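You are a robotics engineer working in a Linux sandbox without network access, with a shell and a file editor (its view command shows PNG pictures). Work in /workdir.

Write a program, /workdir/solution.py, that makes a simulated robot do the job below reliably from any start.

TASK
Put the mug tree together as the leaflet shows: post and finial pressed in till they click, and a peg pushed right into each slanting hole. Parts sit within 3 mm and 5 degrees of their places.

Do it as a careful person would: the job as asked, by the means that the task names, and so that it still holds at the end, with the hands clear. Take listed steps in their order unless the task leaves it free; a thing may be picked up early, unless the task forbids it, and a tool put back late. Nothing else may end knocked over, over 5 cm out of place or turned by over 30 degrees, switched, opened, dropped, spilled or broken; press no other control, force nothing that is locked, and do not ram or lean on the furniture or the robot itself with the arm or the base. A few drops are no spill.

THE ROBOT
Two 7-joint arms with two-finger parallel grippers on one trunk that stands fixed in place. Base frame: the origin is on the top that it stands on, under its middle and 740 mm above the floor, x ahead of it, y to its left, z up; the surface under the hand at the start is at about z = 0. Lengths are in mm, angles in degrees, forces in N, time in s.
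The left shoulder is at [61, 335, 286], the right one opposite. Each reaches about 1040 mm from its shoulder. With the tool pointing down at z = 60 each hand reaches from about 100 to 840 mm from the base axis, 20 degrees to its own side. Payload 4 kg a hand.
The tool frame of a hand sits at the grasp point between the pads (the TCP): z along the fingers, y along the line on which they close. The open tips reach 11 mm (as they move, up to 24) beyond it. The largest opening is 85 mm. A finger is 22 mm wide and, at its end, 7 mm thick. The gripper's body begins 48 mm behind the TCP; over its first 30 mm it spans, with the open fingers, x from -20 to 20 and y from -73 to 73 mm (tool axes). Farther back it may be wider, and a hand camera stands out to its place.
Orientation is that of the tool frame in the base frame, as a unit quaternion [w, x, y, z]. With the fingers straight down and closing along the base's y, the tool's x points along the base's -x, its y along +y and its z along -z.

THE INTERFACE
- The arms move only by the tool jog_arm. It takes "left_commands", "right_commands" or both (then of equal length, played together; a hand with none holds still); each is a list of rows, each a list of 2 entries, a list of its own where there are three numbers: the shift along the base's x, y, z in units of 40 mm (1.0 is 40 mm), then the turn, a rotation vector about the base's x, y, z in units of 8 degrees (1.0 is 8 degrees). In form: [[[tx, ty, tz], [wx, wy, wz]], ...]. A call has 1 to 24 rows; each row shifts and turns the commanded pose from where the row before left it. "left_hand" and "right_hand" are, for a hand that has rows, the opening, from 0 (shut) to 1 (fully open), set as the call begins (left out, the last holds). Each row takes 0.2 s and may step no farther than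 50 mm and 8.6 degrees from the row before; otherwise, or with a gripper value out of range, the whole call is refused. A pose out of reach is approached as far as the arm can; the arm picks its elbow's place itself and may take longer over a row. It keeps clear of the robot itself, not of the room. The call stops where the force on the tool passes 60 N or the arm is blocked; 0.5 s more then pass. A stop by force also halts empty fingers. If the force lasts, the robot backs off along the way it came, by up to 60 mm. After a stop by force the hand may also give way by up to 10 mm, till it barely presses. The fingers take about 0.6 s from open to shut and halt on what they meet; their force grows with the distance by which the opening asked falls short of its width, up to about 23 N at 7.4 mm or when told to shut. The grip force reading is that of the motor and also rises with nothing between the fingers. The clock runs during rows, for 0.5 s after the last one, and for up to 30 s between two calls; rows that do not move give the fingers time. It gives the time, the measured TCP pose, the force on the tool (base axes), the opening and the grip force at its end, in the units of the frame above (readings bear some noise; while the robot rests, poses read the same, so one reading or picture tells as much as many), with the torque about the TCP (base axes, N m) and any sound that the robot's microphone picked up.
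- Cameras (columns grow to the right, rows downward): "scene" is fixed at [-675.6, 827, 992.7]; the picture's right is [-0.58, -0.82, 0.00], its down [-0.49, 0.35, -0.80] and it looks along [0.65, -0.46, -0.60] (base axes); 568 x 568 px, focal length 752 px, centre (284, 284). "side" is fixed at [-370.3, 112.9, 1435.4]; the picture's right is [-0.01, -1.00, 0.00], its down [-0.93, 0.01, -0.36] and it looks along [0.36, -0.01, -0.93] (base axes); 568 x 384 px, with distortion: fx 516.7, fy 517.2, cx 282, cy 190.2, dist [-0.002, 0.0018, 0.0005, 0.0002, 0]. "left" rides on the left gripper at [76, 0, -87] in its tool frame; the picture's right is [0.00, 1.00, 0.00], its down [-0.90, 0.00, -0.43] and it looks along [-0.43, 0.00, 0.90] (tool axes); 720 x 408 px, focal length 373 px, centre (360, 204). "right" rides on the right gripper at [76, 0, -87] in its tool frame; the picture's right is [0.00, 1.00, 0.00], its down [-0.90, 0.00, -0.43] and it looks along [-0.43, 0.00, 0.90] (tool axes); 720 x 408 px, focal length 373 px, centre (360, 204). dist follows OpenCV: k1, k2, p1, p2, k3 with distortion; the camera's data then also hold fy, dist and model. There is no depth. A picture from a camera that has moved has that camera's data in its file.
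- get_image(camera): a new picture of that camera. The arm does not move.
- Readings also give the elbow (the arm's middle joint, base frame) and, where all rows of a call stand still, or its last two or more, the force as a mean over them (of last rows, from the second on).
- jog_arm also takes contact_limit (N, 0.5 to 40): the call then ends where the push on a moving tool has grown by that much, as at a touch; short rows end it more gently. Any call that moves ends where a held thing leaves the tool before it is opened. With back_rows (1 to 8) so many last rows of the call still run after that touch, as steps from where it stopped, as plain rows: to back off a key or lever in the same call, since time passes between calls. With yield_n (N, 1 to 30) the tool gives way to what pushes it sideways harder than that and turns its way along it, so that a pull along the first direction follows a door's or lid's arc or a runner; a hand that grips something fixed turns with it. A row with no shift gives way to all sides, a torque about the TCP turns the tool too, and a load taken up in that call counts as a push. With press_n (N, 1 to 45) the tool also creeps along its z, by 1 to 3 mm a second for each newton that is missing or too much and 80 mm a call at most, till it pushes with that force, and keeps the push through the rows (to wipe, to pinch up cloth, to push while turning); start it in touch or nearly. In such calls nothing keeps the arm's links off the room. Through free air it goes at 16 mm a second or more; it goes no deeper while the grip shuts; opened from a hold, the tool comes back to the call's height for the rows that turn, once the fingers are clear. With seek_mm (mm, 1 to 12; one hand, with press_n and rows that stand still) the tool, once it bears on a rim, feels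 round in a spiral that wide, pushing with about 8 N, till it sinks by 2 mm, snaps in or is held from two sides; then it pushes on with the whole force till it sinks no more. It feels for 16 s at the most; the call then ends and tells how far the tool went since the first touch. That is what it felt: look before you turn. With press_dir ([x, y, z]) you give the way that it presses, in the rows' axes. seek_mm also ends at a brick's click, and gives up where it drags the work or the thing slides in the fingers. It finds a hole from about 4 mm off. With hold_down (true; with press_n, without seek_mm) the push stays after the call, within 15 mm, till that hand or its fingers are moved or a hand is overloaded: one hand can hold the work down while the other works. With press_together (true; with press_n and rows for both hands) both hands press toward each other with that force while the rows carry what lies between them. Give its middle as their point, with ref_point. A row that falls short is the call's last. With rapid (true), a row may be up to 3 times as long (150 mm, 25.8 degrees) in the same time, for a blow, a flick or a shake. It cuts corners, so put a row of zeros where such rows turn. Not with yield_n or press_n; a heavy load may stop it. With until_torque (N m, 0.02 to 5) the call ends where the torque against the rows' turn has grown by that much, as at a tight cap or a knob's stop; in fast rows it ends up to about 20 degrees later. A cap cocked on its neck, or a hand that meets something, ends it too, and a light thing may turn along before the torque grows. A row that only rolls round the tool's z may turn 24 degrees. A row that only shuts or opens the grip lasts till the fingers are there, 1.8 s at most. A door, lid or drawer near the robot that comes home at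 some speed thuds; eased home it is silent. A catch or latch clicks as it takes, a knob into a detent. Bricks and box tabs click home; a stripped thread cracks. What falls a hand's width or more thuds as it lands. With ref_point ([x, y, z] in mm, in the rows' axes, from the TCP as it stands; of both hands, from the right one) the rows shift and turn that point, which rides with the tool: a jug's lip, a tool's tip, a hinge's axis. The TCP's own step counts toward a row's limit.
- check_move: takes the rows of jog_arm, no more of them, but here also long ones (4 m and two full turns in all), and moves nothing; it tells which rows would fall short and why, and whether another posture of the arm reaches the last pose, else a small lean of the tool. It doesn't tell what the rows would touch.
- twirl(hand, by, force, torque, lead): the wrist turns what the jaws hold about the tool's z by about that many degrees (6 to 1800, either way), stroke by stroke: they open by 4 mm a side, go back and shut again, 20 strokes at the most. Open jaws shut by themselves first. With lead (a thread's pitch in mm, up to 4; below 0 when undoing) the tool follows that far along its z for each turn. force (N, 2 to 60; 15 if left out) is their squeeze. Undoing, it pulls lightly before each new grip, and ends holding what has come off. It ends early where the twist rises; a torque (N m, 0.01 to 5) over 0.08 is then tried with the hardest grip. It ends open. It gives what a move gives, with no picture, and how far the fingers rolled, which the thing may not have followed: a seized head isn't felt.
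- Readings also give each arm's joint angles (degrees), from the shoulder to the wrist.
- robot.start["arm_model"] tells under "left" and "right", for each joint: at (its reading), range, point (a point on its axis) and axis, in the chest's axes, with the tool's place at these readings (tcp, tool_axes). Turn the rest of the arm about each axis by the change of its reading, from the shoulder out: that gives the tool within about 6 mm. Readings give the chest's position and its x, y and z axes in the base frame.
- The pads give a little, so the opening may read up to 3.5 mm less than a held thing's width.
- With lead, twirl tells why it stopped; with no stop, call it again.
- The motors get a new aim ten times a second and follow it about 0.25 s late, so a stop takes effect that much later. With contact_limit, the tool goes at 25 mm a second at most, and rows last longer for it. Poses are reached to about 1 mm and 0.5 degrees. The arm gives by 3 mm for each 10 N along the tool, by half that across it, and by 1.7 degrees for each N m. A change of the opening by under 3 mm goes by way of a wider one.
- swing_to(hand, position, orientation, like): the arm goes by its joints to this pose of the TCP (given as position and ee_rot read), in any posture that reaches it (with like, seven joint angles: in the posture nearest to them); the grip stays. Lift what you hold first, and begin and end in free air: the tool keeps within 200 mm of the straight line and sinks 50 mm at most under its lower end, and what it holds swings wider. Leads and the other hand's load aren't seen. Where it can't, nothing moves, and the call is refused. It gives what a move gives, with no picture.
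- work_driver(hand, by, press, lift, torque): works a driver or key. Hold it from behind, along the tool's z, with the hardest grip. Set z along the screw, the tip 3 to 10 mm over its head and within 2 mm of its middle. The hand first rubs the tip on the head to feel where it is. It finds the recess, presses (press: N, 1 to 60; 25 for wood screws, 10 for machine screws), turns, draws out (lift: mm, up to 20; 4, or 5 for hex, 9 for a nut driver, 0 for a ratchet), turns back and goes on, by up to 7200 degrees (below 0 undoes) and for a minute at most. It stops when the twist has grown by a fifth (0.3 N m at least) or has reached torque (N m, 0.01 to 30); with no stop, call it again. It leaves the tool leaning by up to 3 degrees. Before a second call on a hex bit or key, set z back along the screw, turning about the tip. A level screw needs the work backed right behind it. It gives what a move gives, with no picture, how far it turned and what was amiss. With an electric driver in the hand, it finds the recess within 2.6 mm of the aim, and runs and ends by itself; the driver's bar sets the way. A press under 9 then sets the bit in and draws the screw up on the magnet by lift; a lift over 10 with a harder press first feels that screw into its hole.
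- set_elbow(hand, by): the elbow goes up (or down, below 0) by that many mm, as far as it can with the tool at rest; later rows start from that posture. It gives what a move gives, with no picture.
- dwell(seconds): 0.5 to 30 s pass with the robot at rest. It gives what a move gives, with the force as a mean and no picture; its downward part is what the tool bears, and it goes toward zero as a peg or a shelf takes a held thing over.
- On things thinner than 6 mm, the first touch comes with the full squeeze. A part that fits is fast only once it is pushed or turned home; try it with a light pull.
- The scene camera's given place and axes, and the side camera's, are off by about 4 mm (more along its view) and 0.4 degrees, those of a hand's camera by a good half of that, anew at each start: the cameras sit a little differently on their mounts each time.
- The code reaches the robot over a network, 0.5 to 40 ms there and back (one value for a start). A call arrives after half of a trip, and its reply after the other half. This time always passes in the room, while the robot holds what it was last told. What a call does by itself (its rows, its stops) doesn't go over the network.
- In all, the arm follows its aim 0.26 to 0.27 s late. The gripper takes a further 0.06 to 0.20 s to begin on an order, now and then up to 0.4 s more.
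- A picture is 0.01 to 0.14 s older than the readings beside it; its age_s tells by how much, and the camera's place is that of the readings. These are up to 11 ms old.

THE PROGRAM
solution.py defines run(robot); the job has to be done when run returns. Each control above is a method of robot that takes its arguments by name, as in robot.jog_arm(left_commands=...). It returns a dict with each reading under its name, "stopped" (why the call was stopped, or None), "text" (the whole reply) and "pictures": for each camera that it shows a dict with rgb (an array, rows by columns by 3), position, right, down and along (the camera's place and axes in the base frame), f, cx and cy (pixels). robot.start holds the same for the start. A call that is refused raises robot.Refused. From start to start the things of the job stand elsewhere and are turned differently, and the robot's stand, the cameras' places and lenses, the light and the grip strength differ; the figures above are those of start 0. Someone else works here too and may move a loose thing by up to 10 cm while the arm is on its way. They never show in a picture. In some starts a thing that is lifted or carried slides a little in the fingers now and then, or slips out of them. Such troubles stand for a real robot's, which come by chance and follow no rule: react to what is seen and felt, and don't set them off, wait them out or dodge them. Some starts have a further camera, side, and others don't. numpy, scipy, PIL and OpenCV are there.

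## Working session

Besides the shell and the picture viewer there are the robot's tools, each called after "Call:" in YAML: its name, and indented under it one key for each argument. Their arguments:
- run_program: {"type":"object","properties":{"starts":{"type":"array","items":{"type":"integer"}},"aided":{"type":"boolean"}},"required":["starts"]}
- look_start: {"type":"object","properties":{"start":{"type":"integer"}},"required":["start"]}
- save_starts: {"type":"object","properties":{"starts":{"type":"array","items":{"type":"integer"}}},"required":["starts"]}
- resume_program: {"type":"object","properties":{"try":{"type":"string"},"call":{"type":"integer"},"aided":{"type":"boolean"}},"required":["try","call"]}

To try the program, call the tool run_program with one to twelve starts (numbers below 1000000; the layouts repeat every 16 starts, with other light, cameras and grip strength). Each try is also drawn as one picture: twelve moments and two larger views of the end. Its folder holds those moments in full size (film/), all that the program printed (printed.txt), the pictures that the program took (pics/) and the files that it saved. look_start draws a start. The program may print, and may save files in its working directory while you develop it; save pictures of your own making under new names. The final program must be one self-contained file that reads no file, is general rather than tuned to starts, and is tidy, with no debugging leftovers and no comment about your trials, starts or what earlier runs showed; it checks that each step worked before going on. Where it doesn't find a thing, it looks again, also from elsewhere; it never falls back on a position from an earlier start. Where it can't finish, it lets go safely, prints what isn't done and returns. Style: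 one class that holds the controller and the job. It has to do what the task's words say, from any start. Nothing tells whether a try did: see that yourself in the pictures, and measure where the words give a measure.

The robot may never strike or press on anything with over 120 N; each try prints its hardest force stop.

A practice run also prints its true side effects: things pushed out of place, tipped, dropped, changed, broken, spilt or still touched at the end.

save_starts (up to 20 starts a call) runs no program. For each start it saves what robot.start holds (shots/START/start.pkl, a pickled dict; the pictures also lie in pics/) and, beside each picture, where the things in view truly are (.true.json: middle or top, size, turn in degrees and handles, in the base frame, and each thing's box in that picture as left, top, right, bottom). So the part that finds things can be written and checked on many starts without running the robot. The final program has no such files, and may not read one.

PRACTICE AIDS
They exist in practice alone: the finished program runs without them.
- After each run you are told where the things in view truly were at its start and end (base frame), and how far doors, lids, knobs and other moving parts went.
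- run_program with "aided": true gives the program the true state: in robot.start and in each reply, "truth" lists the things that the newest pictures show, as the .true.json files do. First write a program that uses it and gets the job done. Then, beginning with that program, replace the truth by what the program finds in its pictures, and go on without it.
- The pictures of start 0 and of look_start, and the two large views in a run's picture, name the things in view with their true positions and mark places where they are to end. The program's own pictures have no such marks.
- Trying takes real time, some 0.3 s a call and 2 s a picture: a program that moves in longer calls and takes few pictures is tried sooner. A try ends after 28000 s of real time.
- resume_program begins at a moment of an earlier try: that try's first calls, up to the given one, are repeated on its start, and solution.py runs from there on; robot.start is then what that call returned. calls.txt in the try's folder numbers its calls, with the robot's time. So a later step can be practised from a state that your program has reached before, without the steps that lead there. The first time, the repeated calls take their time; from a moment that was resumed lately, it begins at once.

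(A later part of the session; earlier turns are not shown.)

```bash
cd /workdir && cat dev/see.py dev/find.py
```

```text
    # ---------------------------------------------------------------- pictures

    def look(self, hand):
        self.call('dwell', seconds=0.5)
        return self.view(hand, self.robot.get_image(camera=hand)['pictures'][hand])

    def view(self, hand, picture):
        """A hand camera's picture, sorted into kinds of stuff, with how far it sees before it meets the robot."""
        axes = Rotation.from_matrix(np.column_stack([picture['right'], picture['down'], picture['along']]))
        view = dict(hand=hand, given=rigid(axes.as_matrix(), picture['position']), focal=picture['f'],
                    centre=np.array([picture['cx'], picture['cy']]) - 0.5, rgb=picture['rgb'].astype(np.float32))
        smooth = cv2.GaussianBlur(view['rgb'], (0, 0), 0.7) + 2
        tint = np.log(smooth[..., ::2] / smooth[..., 1:2])
        if hand not in self.table_tint:
            cells = self.sample(np.dstack([tint, smooth[..., 1]]), self.project(view, CELLS[20:100, 130:330]))
            cells = cells[cells[..., 2] > 50][:, :2]
            blue = cells[:, 1] - cells[:, 0]
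            self.table_tint[hand] = np.median(cells[blue > np.percentile(blue, 90) - 0.12], axis=0)
        red, blue = np.moveaxis(tint - self.table_tint[hand], 2, 0)
        warm, yellow = red - 0.18, -0.17 - blue
        depth, hue = np.hypot(warm, yellow), np.degrees(np.arctan2(warm, yellow))
        lit = ramp(smooth.max(2), 25, 45)
        view['light'] = smooth.sum(2)
        view['table'] = ramp(np.hypot(red, blue), 0.14, 0.09) * lit
        view['paper'] = ramp(depth, 0.14, 0.09) * ramp(smooth[..., 1], 70, 100)
        view['cherry'] = ramp(depth, 0.25, 0.38) * ramp(abs(hue - 47), 12, 8) * lit
        view['oak'] = ramp(depth, 0.30, 0.38) * ramp(abs(hue - 31), 9, 5) * lit
        view['maple'] = ramp(abs(depth - 0.26), 0.16, 0.10) * ramp(abs(hue - 19), 15, 9) * lit
        fingers = hand_balls(self.opening(hand))
        robot = np.vstack([carry(self.tool(hand), fingers[fingers[:, 2] > -65]), self.arm_balls(hand)[:8],
                           self.arm_balls(self.other(hand), empty=True), *map(self.stand_balls, HANDS),
                           self.balls['mast'], rod((-90, 0, 100), (58, 0, 100), 32)])
        return self.veiled(dict(view, sight=np.full(lit.shape, 5000, np.float32)), robot)

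    def veiled(self, view, balls):
        """The view with its sight cut short where these balls are in the way."""
        balls, size = carry(np.linalg.inv(self.camera(view)), balls), view['sight'].shape[::-1]
        pixels = np.stack(np.meshgrid(*(np.arange(1.5, side, 4) for side in size)), 2)
        balls = balls[balls[:, 2] > -balls[:, 3]].astype(np.float32)
        along = unit(np.insert(pixels - view['centre'], 2, view['focal'], 2)).astype(np.float32) @ balls[:, :3].T
        chord = balls[:, 3] ** 2 - (balls[:, :3] ** 2).sum(1) + along ** 2
        sight = np.where((along > 0) & (chord > 0), along - np.sqrt(abs(chord)), 5000).min(2, initial=5000)
        return dict(view, sight=np.minimum(view['sight'], cv2.resize(sight, size, interpolation=cv2.INTER_NEAREST)))

    def camera(self, view):
        return view['given'] @ self.mount[view['hand']]

    def project(self, view, points):
        local = carry(np.linalg.inv(self.camera(view)), points)
        pixels = view['centre'] + view['focal'] * local[..., :2] / np.maximum(local[..., 2:], 20)
        return np.where(local[..., 2:] > 20, pixels, -99)

    @staticmethod
    def sample(image, pixels):
        flat = np.asarray(pixels, np.float32).reshape(-1, 2)
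        values = cv2.remap(image, np.resize(flat, (len(flat) // 1000 + 1, 1000, 2)), None, cv2.INTER_LINEAR)
        return values.reshape((-1,) + image.shape[2:])[:len(flat)].reshape(pixels.shape[:-1] + image.shape[2:])

    def look_up(self, view, kind, points):
        """How much of a kind of stuff shows at points, and whether the view could show these points at all."""
        pixels = self.project(view, points)
        seen = self.sample(view['sight'], pixels) > np.linalg.norm(points - self.camera(view)[:3, 3], axis=-1)
        return self.sample(view[kind], pixels) * seen, seen

    def edges(self, view, shape, frame, reach):
        """Points of the outline that the view should show, their normals and the pixels at which they were found."""
        edge, is_rim = outline(shape, carry(np.linalg.inv(frame), self.camera(view)[:3, 3]))
        points = carry(frame, edge[:, :3])
        pixels = self.project(view, points)
        normals = unit(edge[:, 3:] @ frame[:3, :3].T @ self.camera(view)[:3, :2])
        keep = np.unique(np.round(pixels / 3) @ (1, 5000), return_index=True)[1]
        keep = keep[self.look_up(view, 'light', points[keep])[1]]
        keep = keep[np.all(abs(pixels[keep] - view['centre']) < view['centre'] - 4, axis=1)]
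        distance = np.linalg.norm(points.mean(0) - self.camera(view)[:3, 3])
        points, pixels, normals, is_rim = points[keep], pixels[keep], normals[keep], is_rim[keep]
        reach = np.clip(reach * view['focal'] / distance, 2, 25)
        offsets = np.arange(-reach - 2, reach + 2.1, 0.5)
        lines, across = pixels[:, None] + offsets[:, None] * normals[:, None], normals[:, None, ::-1] * (1, -1)
        colour = np.mean([self.sample(view['rgb'], lines + side * across) for side in (-0.8, 0, 0.8)], 0)
        wood, light = self.sample(view[shape['wood']], lines), colour.sum(2) + 10
        step = np.linalg.norm(colour[:, 2:] - colour[:, :-2], axis=2)
        darker = ramp(light[:, 8:] / light[:, :-8], 0.75, 0.55)
        other = np.where(is_rim[:, None], darker, np.maximum(darker, 1 - wood[:, 8:]))
        peak = (step[:, 3:-3] >= step[:, 2:-4]) & (step[:, 3:-3] >= step[:, 4:-2])
        score = np.minimum(step[:, 3:-3], 40) * peak * wood[:, :-8] * other * (1 - 0.3 * abs(offsets[4:-4]) / reach)
        best, rows = score.argmax(1), np.arange(len(points))
        before, at, after = (step[rows, best + k] for k in (2, 3, 4))
        offset = offsets[best + 4] + 0.25 * (after - before) / np.maximum(2 * at - before - after, 1e-3)
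        found = score[rows, best] > 4
        return dict(points=points[found], normals=normals[found], at=(pixels + offset[:, None] * normals)[found],
                    rim=is_rim[found], expected=len(points), reach=reach)

    def misses(self, view, part, reach):
        """How far a body's outline is off in a view, and how that changes with the camera's mount and the body's pose."""
        mark = self.edges(view, part['shape'], part['frame'], reach)
        between = np.linalg.inv(self.camera(view)) @ part['pivot']
        points, normals = carry(np.linalg.inv(part['pivot']), mark['points']), mark['normals']
        local = carry(between, points)
        plane = local[:, :2] / local[:, 2:]
        pull = np.column_stack([normals, -(plane * normals).sum(1)]) * view['focal'] / local[:, 2:]
        own_pull = pull @ between[:3, :3]
        return dict(mark, miss=((view['centre'] + view['focal'] * plane - mark['at']) * normals).sum(1),
                    by_mount=-np.hstack([pull, np.radians(np.cross(local, pull))]),
                    by_body=np.column_stack([own_pull, np.radians(np.cross(points, own_pull)), np.ones(len(pull))]))

    def fit(self, views, bodies, reaches=(8, 5, 3, 1.5, 0.8), learn=False):
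        """Fit the bodies' outlines to the views, along with the cameras' mounts, looking so many mm for each edge.

        Gives their poses and the share of each outline that was found."""
        size, mounts, fitted = 12 + 7 * len(bodies), dict(self.mount), bodies
        prior = np.diag(np.concatenate([np.zeros(12)] + [np.append(part['doubt'], 0.4) ** -2.0 for part in bodies]))
        prior[:12, :12] = np.linalg.inv(self.mount_doubt)
        state = np.zeros(size)
        for reach in reaches:
            rows, expected = [], np.zeros(len(bodies))
            marks = []  # DEV
            for k, part, view in [(k, part, view) for k, part in enumerate(fitted) for view in part.get('views', views)]:
                mark, first = self.misses(view, part, reach), 6 * HANDS.index(view['hand'])
                jac = np.zeros((len(mark['miss']), size))
                jac[:, first:first + 6], jac[:, 12 + 7 * k:19 + 7 * k] = mark['by_mount'], mark['by_body']
                rows.append((jac, mark['miss'] + state[18 + 7 * k], np.where(mark['rim'], 2, 100 / max(len(jac), 25)),
                             np.full(len(jac), 0.3 * mark['reach'] + 0.3), np.full(len(jac), k)))
                expected[k] += mark['expected']
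                marks.append((view, mark))  # DEV
            jac, miss, trust, scale, owner = map(np.concatenate, zip(*rows))
            change = np.zeros(size)
            for _ in range(4):
                weighted = jac.T * trust / (1 + ((miss + jac @ change) / scale) ** 2) ** 2
                normal = prior + weighted @ jac
                change = -np.linalg.solve(normal, prior @ state + weighted @ miss)
            state += change
            self.mount = {hand: mounts[hand] @ nudge(state[6 * k:6 * k + 6]) for k, hand in enumerate(HANDS)}
            fitted = [displaced(part, state[12 + 7 * k:18 + 7 * k]) for k, part in enumerate(bodies)]
        shares = np.bincount(owner, abs(miss + jac @ change) < 1.2, len(bodies)) / np.maximum(expected, 30)
        self.dbg = dict(marks=marks, miss=miss + jac @ change, state=state, expected=expected, mount=self.mount, sd=np.sqrt(np.diag(np.linalg.inv(normal))))  # DEV
        if learn and shares.min() > 0.5:
            self.mount_doubt = np.linalg.inv(normal)[:12, :12] + np.diag(np.tile([0.25] * 3 + [0.05] * 3, 2) ** 2)
        else:
            self.mount = mounts
        return [part['frame'] for part in fitted], shares

    # ---------------------------------------------------------------- finding things

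    def match(self, views, shape, frames):
        """For each of many poses: how much more of the shape's wood shows inside its outline than around it."""
        heights = np.linspace(0.04, 0.96, 12) * shape['length']
        radii, axes = girth(shape, heights)[:, None], frames[:, None, :3, 2]
        spine = frames[:, None, :3, 3] + heights[:, None] * axes
        ends = frames[:, None, :3, 3] + np.repeat([-5, shape['length'] + 5], 3)[:, None] * axes
        sums = np.zeros((2, 2, len(frames)))
        for view in views:
            side = unit(np.cross(axes, spine - self.camera(view)[:3, 3]))
            inside = np.hstack([spine + way * radii * side for way in (-0.65, 0.65)])
            around = np.hstack([spine + way * (1.15 * radii + 3) * side for way in (-1, 1)] + [ends])
            sums += [np.sum(self.look_up(view, shape['wood'], points), 2) for points in (inside, around)]
        return sums[0, 0] / np.maximum(sums[0, 1], 10) - sums[1, 0] / np.maximum(sums[1, 1], 1)

    def search(self, views, part, widen=1.0, tries=150):
        """The body at the pose that matches best within its doubt, and how well that matches."""
        best = np.zeros(6)
        for scale in np.array([1, 0.5, 0.25]) * widen:
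            changes = np.vstack([best, best + self.random.normal(0, scale, (tries, 6)) * part['doubt']])
            scores = self.match(views, part['shape'], displaced(part, changes)['frame'])
            scores -= 0.02 * np.linalg.norm(changes / part['doubt'], axis=1)
            best = changes[scores.argmax()]
        return displaced(part, best), scores.max()

    def agreement(self, views, kind, height, least=2):
        """For each cell of the map, the share of the views that show this stuff at that height over it."""
        total, count = np.sum([self.look_up(view, kind, CELLS + height * Z) for view in views], 0)
        return total / np.maximum(count, least)

    def find_foot(self, views, ground):
        radius = np.hypot(*np.mgrid[-16:17, -16:17]) * CELL
        disc, ring = radius < 60, abs(radius - 75) < 5
        cherry = self.agreement(views, 'cherry', 12, len(views) / 3)
        score = cv2.filter2D(cherry, -1, disc / disc.sum() - 0.5 * ring / ring.sum()) * ground
        return CELLS.reshape(-1, 3)[score.argmax()] if score.max() > 0.4 else None

    def chart(self, views):
        """Map the walls and the leaflets; gives the heights of all else on the table, and where that may be."""
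        def shown(kind, height):
            return np.any([self.look_up(view, kind, CELLS + height * Z)[0] > 0.7 for view in views], 0)

        def patches(mask, least):
            labels = ndimage.label(ndimage.binary_opening(mask))[0]
            return (np.bincount(labels.ravel())[labels] * CELL ** 2 > least) & (labels > 0)

        self.bare |= patches(shown('table', 0), 20000)
        self.paper |= shown('paper', 0)
        xs, ys = (np.percentile(values, (0.1, 99.9)) for values in CELLS[self.bare, :2].T)
        self.fence(xs[1], *ys)
        x, y = CELLS[..., 0], CELLS[..., 1]
        table = (x > xs[0] + 10) & (y > ys[0] + 10) & (y < ys[1] - 10)
        leaflets = patches(self.paper & ~self.bare & table & (x > xs[0] + 200) & (x < xs[1] - 20), 8000)
        behind = ndimage.grey_closing(np.cumsum(np.cumsum(leaflets, 0) > 0, 0) * CELL, (1, 41))
        self.leaflets = np.clip((behind - CELL / 2) / np.tan(np.radians(LEAFLET_LEAN)), 0, LEAFLET_HEIGHT)
        heights = np.full(x.shape, 80.0)
        for height in (60, 40, 20, 0):
            heights[shown('table', height) | shown('paper', height) | (shown('oak', height) & (height > 0))] = height
        ground = table & (behind == 0)
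        return ndimage.grey_opening(heights * ground, 2), ground

    def fence(self, front, right, left):
        """Widen the space that is known to be free of walls."""
        self.bounds = np.maximum(self.bounds, (front, -right, left))
        for name, outward, bound in zip(('front', 'right', 'left'), (X, -Y, Y), self.bounds):
            self.solids[name] = -np.append(outward, bound)[None]

    def set_relief(self, heights):
        """Tabulate the distance from the leaflets and from the low things that are no part of the tree."""
        for name in ['tree', *self.loose]:
            balls = self.balls.get(name, np.zeros((0, 4)))
            for ball in balls[balls[:, 2] < 80]:
                under = np.linalg.norm(CELLS[..., :2] - ball[:2], axis=2) < ball[3] + 7
                heights = np.where(under, 0, heights)
        levels = np.arange(0, LEAFLET_HEIGHT + 3 * CELL, CELL)
        free = levels + CELL / 2 > np.maximum(heights, self.leaflets)[..., None]
        self.relief = (ndimage.distance_transform_edt(free, CELL) - 0.6 * CELL).astype(np.float32)

    def candidates(self, views, shape, ground):
        """Likely poses of parts of a shape that stand or lie on this ground, each with how well it fits."""
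        length, thick, inner = shape['length'], shape['profile'][1].max(), ndimage.binary_erosion(ground, iterations=4)
        for height, standing in ((min(0.8 * length, 85), True), (thick, False), (thick + 15, False)):
            labels, count = ndimage.label((self.agreement(views, shape['wood'], height) > 0.6) & ground, np.ones((3, 3)))
            for patch in (labels == label + 1 for label in range(count)):
                points, centre = CELLS[patch], CELLS[patch].mean(0)
                if standing:
                    guesses = [body(shape, rigid(at=centre + 3 * Z), rigid(at=centre), (4, 4, 3, 0.7, 0.7, 0.1))]
                elif len(points) * CELL ** 2 > 0.4 * length * thick and inner[patch].mean() > 0.3:
                    along = np.linalg.svd(points - centre, full_matrices=False)[2][0]
                    pivots = [pose(centre + height * Z, way, Z) for way in (along, -along)]
                    guesses = [body(shape, pivot @ rigid(at=-length / 2 * Z), pivot, (3, 4, length / 12, 6, 4, 0.1))
                               for pivot in pivots]
                else:
                    continue
                for guess, score in (self.search(views, guess, tries=60) for guess in guesses):
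                    if score > 0.25:
                        (frame,), (share,) = self.fit(views, [guess], (6, 4, 2))
                        yield share + score / 2 + 0.1 * standing, frame

    def find_parts(self, views, ground):
        """Find the loose parts that are still wanted."""
        ground = ground & (np.linalg.norm(CELLS - self.tree[:3, 3] * (1, 1, 0), axis=2) > 69)
        wanted = [STEPS[step]['shape']['name'] for step in STEPS if step not in self.done]
        for part in [*self.held.values(), *self.loose.values()]:
            if part['shape']['name'] in wanted:
                wanted.remove(part['shape']['name'])
        found = [(score, shape, frame) for shape in (POST, PEG, FINIAL) if shape['name'] in wanted
                 for score, frame in self.candidates(views, shape, ground)]
        for score, shape, frame in sorted(found, key=lambda entry: -entry[0]):
            balls = carry(frame, shape['balls'])
            known = np.vstack([self.balls[name] for name in ['tree', *self.loose]])
            apart = cdist(balls[:, :3], known[:, :3]) - known[:, 3]
            if score > 0.65 and shape['name'] in wanted and apart.min() > -2 and balls[:, 2].min() > 0:
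                wanted.remove(shape['name'])
                self.note(f"{shape['name']} {len(self.loose)}", shape, frame)
        self.square_pegs()
        return not wanted

    def square_pegs(self):
        """Pegs that stand in their board are taken to be turned like its rows."""
        pegs = [part for part in self.loose.values() if part['shape'] is PEG and part['frame'][2, 2] > 0.95]
        steps = [complex(*(a['frame'] - b['frame'])[:2, 3]) for a, b in itertools.combinations(pegs, 2)]
        along_rows = [step ** 4 for step in steps if abs(np.log(abs(step) / 76)) > 0.2 and abs(step) < 114]
        if along_rows:
            self.board_turn = np.degrees(np.angle(sum(along_rows))) / 4
        for peg in pegs:
            peg['frame'] = pose(peg['frame'][:3, 3], peg['frame'][:3, 2], bearing(self.board_turn))

    def forget(self, name):
        self.loose.pop(name, None)
        self.balls.pop(name, None)

    def note(self, name, shape, frame):
        self.loose[name], self.balls[name] = dict(shape=shape, frame=frame), carry(frame, shape['balls'])

    # ---------------------------------------------------------------- the tree

    def hole(self, step, tree=None):
        return (self.tree if tree is None else tree) @ STEPS[step]['hole']

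    def seat(self, step, tree=None):
        return self.hole(step, tree) @ rigid(at=-STEPS[step]['depth'] * Z)

    def rest(self, step, share=1.0):
        """The pose in which a step's part comes to rest, or on a share of the way down to it."""
        sag = share * (LEAST_SAG + 0.2) * (step in PEG_STEPS)
        return self.seat(step) @ rigid(at=6 * Z) @ rigid(turn(Y, -sag)) @ rigid(at=-6 * Z)

    def filled(self):
        """The steps whose holes have a part in them, whether it sits well or not."""
        return self.done | (self.loose.keys() & STEPS.keys())

    def set_tree(self, frame):
        self.tree = frame
        parts = [carry(self.rest(step), STEPS[step]['shape']['balls']) for step in self.done - {'post'}]
        self.balls['tree'] = np.vstack([carry(frame, (TRUNK if 'post' in self.done else FOOT)['balls']), *parts])

    def tree_body(self, tilt=0.1):
        """The tree as it stands, with its open holes."""
        shape = TRUNK if 'post' in self.done else FOOT
        for step in set(STEPS if 'post' in self.done else ['post']) - self.filled():
            if not any(self.inside(hand, step) for hand in self.held):
                shape = drilled(shape, [STEPS[step]['hole']], STEPS[step]['radius'])
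        upright = pose(self.tree[:3, 3] * (1, 1, 0), Z, self.tree[:3, 0])
        return body(shape, upright, upright, (4, 4, 0.2, tilt, tilt, 3))

    def find_turn(self, views, span):
        """The tree's pose at the turn within a span that shows the most holes or pegs where they belong."""
        angles = np.arange(-span, span + 1, 1.5)
        trees, scores = spun(self.tree, angles), -abs(angles) / 1000
        for view, step in itertools.product(views, PEG_STEPS):
            holes = self.hole(step, trees)
            mouths, outward = holes[:, :3, 3], unit(holes[:, :3, 2] * (1, 1, 0))
            facing = ramp((unit(self.camera(view)[:3, 3] - mouths) * outward).sum(1), 0.15, 0.4)
            inside = self.look_up(view, 'light', carry(holes, [(0, 0, 0), (0, 3, 0), (0, -3, 0)]))[0]
            around = np.minimum(*(self.look_up(view, 'light', mouths + rise * Z)[0] for rise in (-10, 10)))
            scores += facing * ramp(inside / (around[:, None] + 1), 0.8, 0.4).mean(1) * (inside.min(1) > 0)
            if step in self.filled():
                scores += self.look_up(view, 'maple', carry(holes, [(-0.09 * z, 0, z) for z in (15, 30, 45, 60)]))[0].mean(1) / 2
        if scores.max() < 0.4:
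            raise Failed('the holes of the post are not to be seen')
        return trees[ndimage.uniform_filter1d(scores, 3).argmax()]

    def locate_tree(self, views, span=0, learn=False):
        """Fit the tree near where it is thought to be, first looking for its turn within a span of degrees."""
        if span and 'post' in self.done:
            (self.tree,), _ = self.fit(views, [dict(self.tree_body(), shape=TRUNK)], (12, 6, 3))
            self.tree = self.find_turn(views, span)
        (frame,), (share,) = self.fit(views, [self.tree_body()], learn=learn)
        if share < 0.35:
            raise Failed('the tree is not where it was')
        self.set_tree(frame)

    def past_tree(self, views):
        """The views without what the foot and the post hide."""
        return [self.veiled(view, carry(self.tree, (TRUNK if 'post' in self.done else FOOT)['balls'])) for view in views]

    def in_hole(self, views, step):
        """The pose of the part that is in a step's hole, if one is."""
        seat, lean = self.rest(step), 3 if step in PEG_STEPS else 0.7
        views = self.past_tree(views)
        guess, score = self.search(views, body(STEPS[step]['shape'], seat, seat, (0.5, 0.5, 4, lean, lean, 0.1)))
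        (frame,), (share,) = self.fit(views, [guess], (4, 2, 1, 0.7))
        return pose(frame[:3, 3], frame[:3, 2], seat[:3, 0]) if score > 0.25 and share > 0.35 else None

    def short_of(self, step, frame):
        """How far a part is from the bottom of a step's hole."""
        return (frame - self.seat(step))[:3, 3] @ self.seat(step)[:3, 2]

    def aside(self, step, frame):
        """By how many degrees a peg points to the side of its hole's axis."""
        return np.degrees(frame[:3, 2] @ self.hole(step)[:3, 1])

    def judge(self, step, frame):
        """Count a step as done if its part, seen at this pose, sits well; else note the part for touching up."""
        good, roll = step in self.done, 0.0
        self.done.discard(step)
        self.forget(step)
        if frame is not None:
            short = self.short_of(step, frame)
            if step in PEG_STEPS:
                sag, aside = SLANT - np.degrees(np.arcsin(frame[2, 2])), self.aside(step, frame)
                good = sag < 3.85 and np.hypot(sag, min(abs(aside), 0.75 * sag)) < 4.35
                sag_when_home = sag * ramp(short, 11, 1)
                roll = (FACET / 2 - 0.5) * np.sqrt(ramp(sag_when_home, LEAST_SAG, MOST_SAG)) * np.sign(aside + 1)
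            if good and short < 1.8:
                self.done.add(step)
            else:
                self.note(step, STEPS[step]['shape'], frame @ rigid(turn(Z, roll)))
        self.set_tree(self.tree)
```

```bash
cd /workdir && cat dev/dbg.py dev/tail.py dev/ck.py dev/off.py dev/t30.py dev/edit.py; cat dev/sum.py
```

```text
# ---- development helpers
import time, pickle, traceback, os
np.set_printoptions(precision=2, suppress=True, linewidth=200)
LOG=open('log.txt','w'); LOOKS=open('looks.pkl','wb')
def log(*a): print(*a,file=LOG,flush=True)
def extra(r): return [l for l in r['text'].split('\n') if not l.startswith(('left_','right_','chest','time_s')) and 'joints allow' not in l and not l.startswith(('head pan','stops so'))]
def tr(r,n='m'): return [(t['name'][-4:],t['centre'],t['yaw'],t['tilt']) for t in r.get('truth',[]) if t['name'].startswith(('mug','maple')) and n in t['name']]
def brief(F): return f"{F[:3,3].round(1)} el {np.degrees(np.arcsin(np.clip(F[2,2],-1,1))):.1f} az {np.degrees(np.arctan2(F[1,2],F[0,2])):.1f} yaw {np.degrees(np.arctan2(F[1,0],F[0,0])):.1f}"
class Dev(MugTree):
    ncall=0; nfit=0; quiet=0; depth=0
    def call(s,c,**a):
        try: ret=super().call(c,**a)
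        except Failed: s.ncall+=1; log('   LOST',s.ncall,extra(s.now)); raise
        s.ncall+=1; r=s.now
        if c=='dwell': return ret
        h=a.get('hand') or ('left' if 'left_commands' in a else 'right')
        d=''
        if c=='swing_to' and abs(s.joints(h)-a['like']).max()>8: d=f"dq {s.joints(h)-a['like']}"
        log('   ',s.ncall,c[:5],h[0],*[f'{k}={float(v):.2f}' for k,v in a.items() if k not in('hand','position','orientation','like','press_dir') and 'commands' not in k],f"t={r['time_s']}",r[h+'_position'],'F',r[h+'_force'],'o',r[h+'_opening'],'q',np.round(s.joints(h)).astype(int).tolist(),d,extra(r) or '')
        return ret
    def fit(s,views,bodies,*a,**k):
        fr,sh=super().fit(views,bodies,*a,**k)
        if s.quiet: return fr,sh
        s.nfit+=1
        for j,(b,F) in enumerate(zip(bodies,fr)):
            c=carry(F,b['shape']['length']/2*Z); T=[t for t in s.now.get('truth',[]) if b['shape']['name'] in t['name'] and t['name'].startswith('m')]
            if b['shape']['name']=='tree': c=carry(F,126*Z); T=[t for t in s.now.get('truth',[]) if t['name']=='mug tree post']
            t=min(T,key=lambda t:np.linalg.norm(c-t['centre'])) if T else None
            log(f"  fit{s.nfit}",[v['n'] for v in views][:3],b['shape']['name'],brief(F),f"share {sh[j]:.2f}/{s.dbg['expected'][j]:.0f}",'d',s.dbg['state'][12+7*j:18+7*j],t and f"err {(c-t['centre']).round(1)} {t['tilt']} {t['yaw']}")
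        if len(views)<=3:
            out=[]; keep=s.mount; s.mount=s.dbg['mount']
            for v in views:
                im=v['rgb'].astype(np.uint8)[...,::-1].copy(); im[v['sight']<150]//=2
                for (w,m),es in zip(s.dbg['marks'],np.split(s.dbg['miss'],np.cumsum([len(m['miss']) for _,m in s.dbg['marks']]))):
                    if w['n']==v['n']:
                        for q,e in zip(m['at']+es[:,None]*m['normals'],es): cv2.circle(im,tuple(int(round(x*16)) for x in q),12,(0,255,0) if abs(e)<1.2 else (0,0,255),-1,cv2.LINE_AA,4)
                out.append(im)
            s.mount=keep; cv2.imwrite(f'fit{s.nfit:03d}.jpg',np.hstack(out))
        return fr,sh
    def candidates(s,views,shape,ground):
        s.quiet=1; r=sorted(super().candidates(views,shape,ground),key=lambda r:-r[0]); s.quiet=0
        log('  cand',shape['name'],[(round(float(a),2),F[:3,3].round().tolist(),round(float(F[2,2]),1)) for a,F in r[:8]]); return r
    def swing_to_best(s,h,j,c,p):
        log('  best',h,p,np.sort(c)[:3],np.isfinite(c).sum(),len(c)); return super().swing_to_best(h,j,c,p)
    def view(s,h,p):
        v=super().view(h,p); s.ncall+=1; v['n']=s.ncall
        pickle.dump(dict(n=s.ncall,hand=h,now={k:x for k,x in s.now.items() if k!='pictures'},given=v['given'],state={k:getattr(s,k) for k in('mount','mount_doubt','tree','done','table_tint')},held={k:(p['shape']['name'],p['grasp']) for k,p in s.held.items()}),LOOKS); LOOKS.flush()
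        return v
    def measure(s,h,v,tilt=None,**k):
        super().measure(h,v,tilt,**k)
        if tilt: log('  tip',carry(np.linalg.inv(s.hole(s.step)),s.carried(h)[:3,3]),'lean',np.degrees((np.linalg.inv(s.hole(s.step))@s.carried(h))[:2,2]),'tree tilt',np.degrees(s.tree[:2,2]))
    def in_hole(s,v,step):
        s.quiet=len(v)>2 or len(s.done)<2 and step!=getattr(s,'step',0); F=super().in_hole(v,step); s.quiet=0
        if F is None: return F
        return F
    def judge(s,step,F):
        super().judge(step,F)
        if F is None: return
        R=np.linalg.inv(s.seat(step))@F; c=carry(F,44.5*Z); T=[t for t in s.now.get('truth',[]) if t['name']=='maple peg' and np.linalg.norm(c-t['centre'])<8]; r=''
        if T and step in PEG_STEPS:
            h=bearing(T[0]['yaw']); x=(h-Z*(h@F[:3,2])/F[2,2])@pose(c,F[:3,2],s.hole(step)[:3,0])[:3,:3]
            r=f"TRUE tilt {T[0]['tilt']} roll {(np.degrees(np.arctan2(x[1],x[0]))+15)%30-15:+.1f} tree {[round((t['yaw']-np.degrees(np.arctan2(s.tree[1,0],s.tree[0,0]))+90)%180-90,1) for t in s.now['truth'] if t['name']=='mug tree post']}".replace('np.float64','')
        log('  judge',step,'OK ' if step in s.done else 'BAD',R[:3,3].round(1),f'sag {-np.degrees(R[0,2]):.2f} aside {np.degrees(R[1,2]):+.2f}',r)
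    def effort(s,t):
        r=super().effort(t); log('  effort',r); return r
def traced(name):
    f=getattr(Dev,name)
    def g(s,*a,**k):
        t=time.process_time(); log('>',name,*[x for x in a if isinstance(x,str)],f"call {s.ncall} t={s.now['time_s']}")
        try: return f(s,*a,**k)
        except Failed as e:
            if not hasattr(e,'told'): log('FAILED',name,e); e.told=1
            raise
        finally:
            if name in('survey','carry_out'): log('<',name,f'cpu {time.process_time()-t:.1f}')
    setattr(Dev,name,g)
for n in 'survey inspect fetch put_back turn_tree offer slide press draw_out carry_out'.split(): traced(n)
def run(robot):
    s=Dev(robot); t=time.time()
    try: s.assemble()
    except Exception: log(traceback.format_exc()); print(traceback.format_exc()[-600:])
    log('END',sorted(s.done),time.time()-t,time.process_time(),tr(s.now))
_co=Dev.carry_out
def _carry_out(s,step):
    d={k:v for k,v in s.__dict__.items() if k not in('robot','now','dbg','relief')}; d['relief']=s.relief.astype(np.float16)
    d['loose']={k:dict(p,shape=p['shape']['name']) for k,p in s.loose.items()}; d['held']={k:dict(p,shape=p['shape']['name']) for k,p in s.held.items()}
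    import gzip; s.step=step
    if CHECK: pickle.dump(d,gzip.open(f'ck{s.ncall}.gz','wb',1))
    return _co(s,step)
Dev.carry_out=_carry_out; CHECK=False
def rolls(r):
    T=r.get('truth',[]); p=[t for t in T if t['name']=='mug tree post']
    if not p: return ''
    c=np.array(p[0]['centre']); o={}
    for t in T:
        d=np.array(t['centre'])-c
        if t['name']=='maple peg' and np.hypot(*d[:2])<47 and t['centre'][2]>100:
            az=np.degrees(np.arctan2(d[1],d[0])); k=int(round((az-p[0]['yaw'])/60))%6; e=np.radians(t['yaw']-p[0]['yaw']-60*k)
            o[(0,2,4,1,3,5)[k]]=f"{t['tilt']}/{(np.degrees(np.arctan2(np.sin(e),-np.cos(e)/np.cos(np.radians(t['tilt']))))+15)%30-15:+3.0f}"
    return f"t={r['time_s']:.0f} yaw {p[0]['yaw']:.0f} "+' '.join(o.get(k,'  --  ') for k in range(6))


def run(robot):
    MugTree(robot).assemble()
CHECK=True
import sys,glob,pickle,time,os,subprocess
sys.path.insert(0,'/workdir/dev'); sys.path.insert(0,'/workdir')
from io_ import load
from mont import mont
import numpy as np, cv2
np.set_printoptions(precision=2, suppress=True, linewidth=200)
def offline(start,*files):
    src=''.join(open('/workdir/dev/'+f+'.py').read() for f in ('head','shapes')+files)
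    g={}; exec(compile(src,'src','exec'),g)
    class R: pass
    R.start=pickle.load(open(f'/workdir/shots/{start}/start.pkl','rb')); R.Refused=KeyError
    return g,g['MugTree'](R)
from scipy.spatial.transform import Rotation
class Fake:
    """kinematic stand-in"""
    class Refused(Exception): pass
    def __init__(s,start):
        import json
        s.start=pickle.load(open(f'/workdir/shots/{start}/start.pkl','rb')); s.now=dict(s.start); s.m=None
        seen={}
        for f in glob.glob(f'/workdir/shots/{start}/pics/*.true.json'):
            for t in json.load(open(f))['things']: seen[t['name'],tuple(t['centre'])]=t
        s.start['truth']=list(seen.values()); s.nswing=0
    def put(s,h,q):
        T=s.m.forward(s.m.arms[h],np.array([q]))[0][0]; x,y,z,w=Rotation.from_matrix(T[:3,:3]).as_quat()
        s.now=dict(s.now); s.now.update({h+'_position':T[:3,3].round(1).tolist(),h+'_ee_rot':[w,x,y,z],h+'_joint angles':list(q),'text':'','stopped':None}); s.now['time_s']+=1; return s.now
    def swing_to(s,hand,position,orientation,like): s.nswing+=1; return s.put(hand,like)
    def dwell(s,seconds): return s.now
    def get_image(s,camera): return s.start
    def jog_arm(s,**k):
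        for h in('left','right'):
            if h+'_commands' in k:
                q=np.array(s.now[h+'_joint angles'],float)[None]; T=s.m.forward(s.m.arms[h],q)[0][0]
                for t,w in k[h+'_commands']:
                    T[:3,3]+=np.array(t)*40; T[:3,:3]=Rotation.from_rotvec(np.array(w)*8,degrees=True).as_matrix()@T[:3,:3]
                    q,_=s.m.converge(h,q,T,4)
                s.put(h,q[0])
                if h+'_hand' in k: s.now[h+'_opening']=85*k[h+'_hand']
        return s.now

def overlay(s,views,crop=None,k=2):
    """pictures with the last fit's marks"""
    out=[]
    for v in views:
        im=cv2.resize(v['rgb'].astype(np.uint8),None,fx=k,fy=k,interpolation=cv2.INTER_CUBIC); allp=[]
        keep=s.mount; s.mount=s.dbg['mount']
        for _,w,m,_ in s.dbg['marks']:
            if w is not v: continue
            p=s.project(v,m['points']); ok=np.zeros(len(p),bool); ok[m['found']]=abs(m['miss'])<1.2; allp.append(p)
            for q,o in zip(p,ok): cv2.circle(im,tuple(int(round(x)) for x in ((q+0.5)*k-0.5)*16),16,(0,255,0) if o else (255,0,0),-1,cv2.LINE_AA,4)
        s.mount=keep
        if crop and sum(map(len,allp)):
            c=(np.vstack(allp).min(0)+np.vstack(allp).max(0))/2*k; im=cv2.getRectSubPix(im,crop,tuple(c))
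        out.append(im)
    return out
from rp import *
import sys
def restore(run,start,n):
    r=Replay(run,start); s,g=r.s,r.g
    d=pickle.load(gzip.open(f'{run}/ck{n}.gz','rb')); s.__dict__.update(d); s.relief=s.relief.astype(np.float32)
    for dd in (s.loose,s.held):
        for p in dd.values(): p['shape']=g[p['shape'].upper()]
    k=min(m for m in r.L if m>n); s.now=r.L[k]['now']
    return r,s,g
if __name__=='__main__':
  for run,st,n in (('/workdir/runs/030_start3',3,41),('/workdir/runs/030_start3',3,71),('/workdir/runs/030_start5',5,41),('/workdir/runs/030_start9',9,41)):
    r,s,g=restore(run,st,n)
    name=[k for k in s.loose if k.startswith('post')][0]; F=s.loose[name]['frame']; print(run,n,F[:3,3].round(1),F[:3,2].round(3))
    frames=g['spun'](F,np.arange(0,360,6))
    for height,width,leans in g['POST']['grasps'][1:]:
        own=np.vstack([g['hand_balls'](width+9),g['hand_balls'](width)[:12]])
        for lean in leans:
            o=[]
            for back in (0,4,8,12,15,17.5):
                T=frames@g['grasp'](height,lean,back)
                room=s.room(g['carry'](T,own),np.vstack([s.stand_balls(h) for h in g['HANDS']]),[name]); o.append(f'{room.max():5.1f}')
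            print('   ',height,lean,*o)
import re
def sub(f,a,b,n=1):
    f='/workdir/dev/'+f; s=open(f).read(); assert s.count(a)>=1,(f,a); open(f,'w').write(s.replace(a,b) if n==0 else s.replace(a,b,n))
def method(f,name,new):
    f='/workdir/dev/'+f; s=open(f).read(); m=re.search(r'    def '+name+r'\(.*?(?=\n\n    (def|#|@)|\n*\Z)',s,re.S); assert m,name
    open(f,'w').write(s[:m.start()]+new.strip('\n')+s[m.end():] if new else s[:m.start()]+s[m.end()+2:])
import sys,re,glob
for r in sorted(glob.glob(f'/workdir/runs/{sys.argv[1]}_start*')):
    L=open(r+'/log.txt').read().split('\n'); print('==',r.split('/')[-1], 'carry',sum(l.startswith('> carry_out') for l in L),'offer',sum(l.startswith('> offer') for l in L),'draw',sum(l.startswith('> draw_out') for l in L),'survey',sum(l.startswith('> survey') for l in L),'inspect',sum(l.startswith('> inspect') for l in L), [l[l.find(']')+1:][:36] for l in L if l.startswith('END')])
    last={}; cur=''
    for i,l in enumerate(L):
        if l.startswith('> '): cur=l
        if l.startswith('FAILED') or l.startswith('Traceback'): print('  ',i,l[:150],'|',cur)
        if l.startswith('  judge'):
            m=re.match(r'  judge (.*?) (OK |BAD)(.*)',l); last[m[1]]=m[2]+m[3]
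            if m[2]=='BAD' and len(sys.argv)>2: print('  ',i,l[8:130],'|',cur[:20])
    print('   final:',' | '.join(v[:3].strip()+' '+' '.join(re.findall(r'sag (\S+) aside (\S+)',v)[0])+' '+'/'.join((re.findall(r'tilt (\S+) roll (\S+)',v) or [()])[0]) for k,v in last.items() if 'peg' in k))
```

```bash
cd /workdir && cp -r dev dev_v5 && ls runs/ && for r in runs/0{29,30,31,32,33}_*; do echo $r $(ls $r | grep '^ck' | sort -V | head -1); done; df -h . | tail -1; grep -h END runs/033_*/log.txt | sed 's/.*\] \([0-9.]* [0-9.]*\) .*/\1/' | cut -c1-80; cat dev/t36.py dev/rp.py
```

```text
029_start0
030_start3
030_start5
030_start9
031_start1
031_start11
031_start14
031_start15
031_start2
031_start4
032_start0
033_start10
033_start11
033_start14
033_start15
033_start4
033_start6
033_start7
033_start8
runs/029_start0 ck42.gz
runs/030_start3 ck41.gz
runs/030_start5 ck41.gz
runs/030_start9 ck41.gz
runs/031_start1 ck40.gz
runs/031_start11 ck41.gz
runs/031_start14 ck72.gz
runs/031_start15 ck70.gz
runs/031_start2 ck41.gz
runs/031_start4 ck41.gz
runs/032_start0
runs/033_start10 ck41.gz
runs/033_start11 ck39.gz
runs/033_start14 ck39.gz
runs/033_start15 ck64.gz
runs/033_start4 ck40.gz
runs/033_start6 ck40.gz
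runs/033_start7 ck41.gz
runs/033_start8 ck40.gz
/dev/vda        252G  2.9G   79G   4% /
877.6610968112946 78.020594761
641.1212029457092 246.862304593
1502.4821274280548 170.358807487
1025.0189323425293 109.445566965
913.9894986152649 90.286470397
1546.113870382309 318.281117005
899.1466054916382 96.760056651
1175.786077260971 122.07235941
import sys,re,glob,numpy as np
def roll(el,az,yaw):
    el,az,yaw=np.radians([el,az,yaw]); z=np.array([np.cos(el)*np.cos(az),np.cos(el)*np.sin(az),np.sin(el)]); h=np.array([np.cos(yaw),np.sin(yaw),0]); x=h-np.array([0,0,1])*(h@z)/z[2]
    up=np.array([0,0,1])-z*z[2]; up/=np.linalg.norm(up); return (np.degrees(np.arctan2(x@np.cross(z,up),x@up))+15)%30-15
for r in sorted(sum([glob.glob(f'/workdir/runs/{a}_start*') for a in sys.argv[1:]],[])):
    print('==',r); o=''; st=0; ops=[]
    for l in open(r+'/log.txt'):
        if l.startswith('> fetch') and 'peg' in l: o=l[8:21]; st=1; ops=[]
        m=re.match(r'  fit\d+ \[\d+\] peg .*el (\S+) az (\S+) yaw (\S+) .* err \[(.*)\] (\d+) (\S+)',l)
        if m and st in(1,2): o+=f' | yaw est {float(m[3])%30:4.1f} true {float(m[6])%30:4.1f} err {m[4]:16s}'; st+=1
        m=re.match(r' +\d+ (jog_a|swing) (\w) .* o (\S+)',l)
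        if m and st>1 and 11<float(m[3])<17: ops.append(float(m[3]))
        m=re.match(r'  fit\d+ \[\d+, \d+\] peg .*el (\S+) az (\S+) yaw (\S+) .* err \[.*\] (\d+) (\S+)',l)
        if m and st==3: print(o,'open',ops,f'roll {roll(float(m[1]),float(m[2]),float(m[5]))-roll(float(m[1]),float(m[2]),float(m[3])):+.0f}'); st=0
"""replay of views from a run"""
from off import *
from t22 import looks
import gzip
class Replay:
    def __init__(s,run,start=0):
        s.run=run; s.L={L['n']:L for L in looks(run)}; s.g,s.s=offline(start,'core','see','find','job')
        s.files=sorted(f for f in glob.glob(run+'/pics/*.png') if not os.path.basename(f).startswith('000')); s.files.sort(key=lambda f:int(os.path.basename(f).split('_')[0]))
    def at(r,n):
        s,g,L=r.s,r.g,r.L[n]; s.now=L['now']; s.__dict__.update(pickle.loads(pickle.dumps(L['state'])))
        s.held={h:dict(shape=g[a.upper()],grasp=G,width=16,opening=36) for h,(a,G) in L['held'].items()}
        if s.tree is not None: s.set_tree(s.tree)
        return s
    def pic(r,n):
        k=sorted(r.L).index(n); return load(r.files[k])
    def view(r,n):
        keep=r.s.now; r.s.now=r.L[n]['now']; v=r.s.view(r.L[n]['hand'],r.pic(n)); r.s.now=keep; v['n']=n; return v
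```

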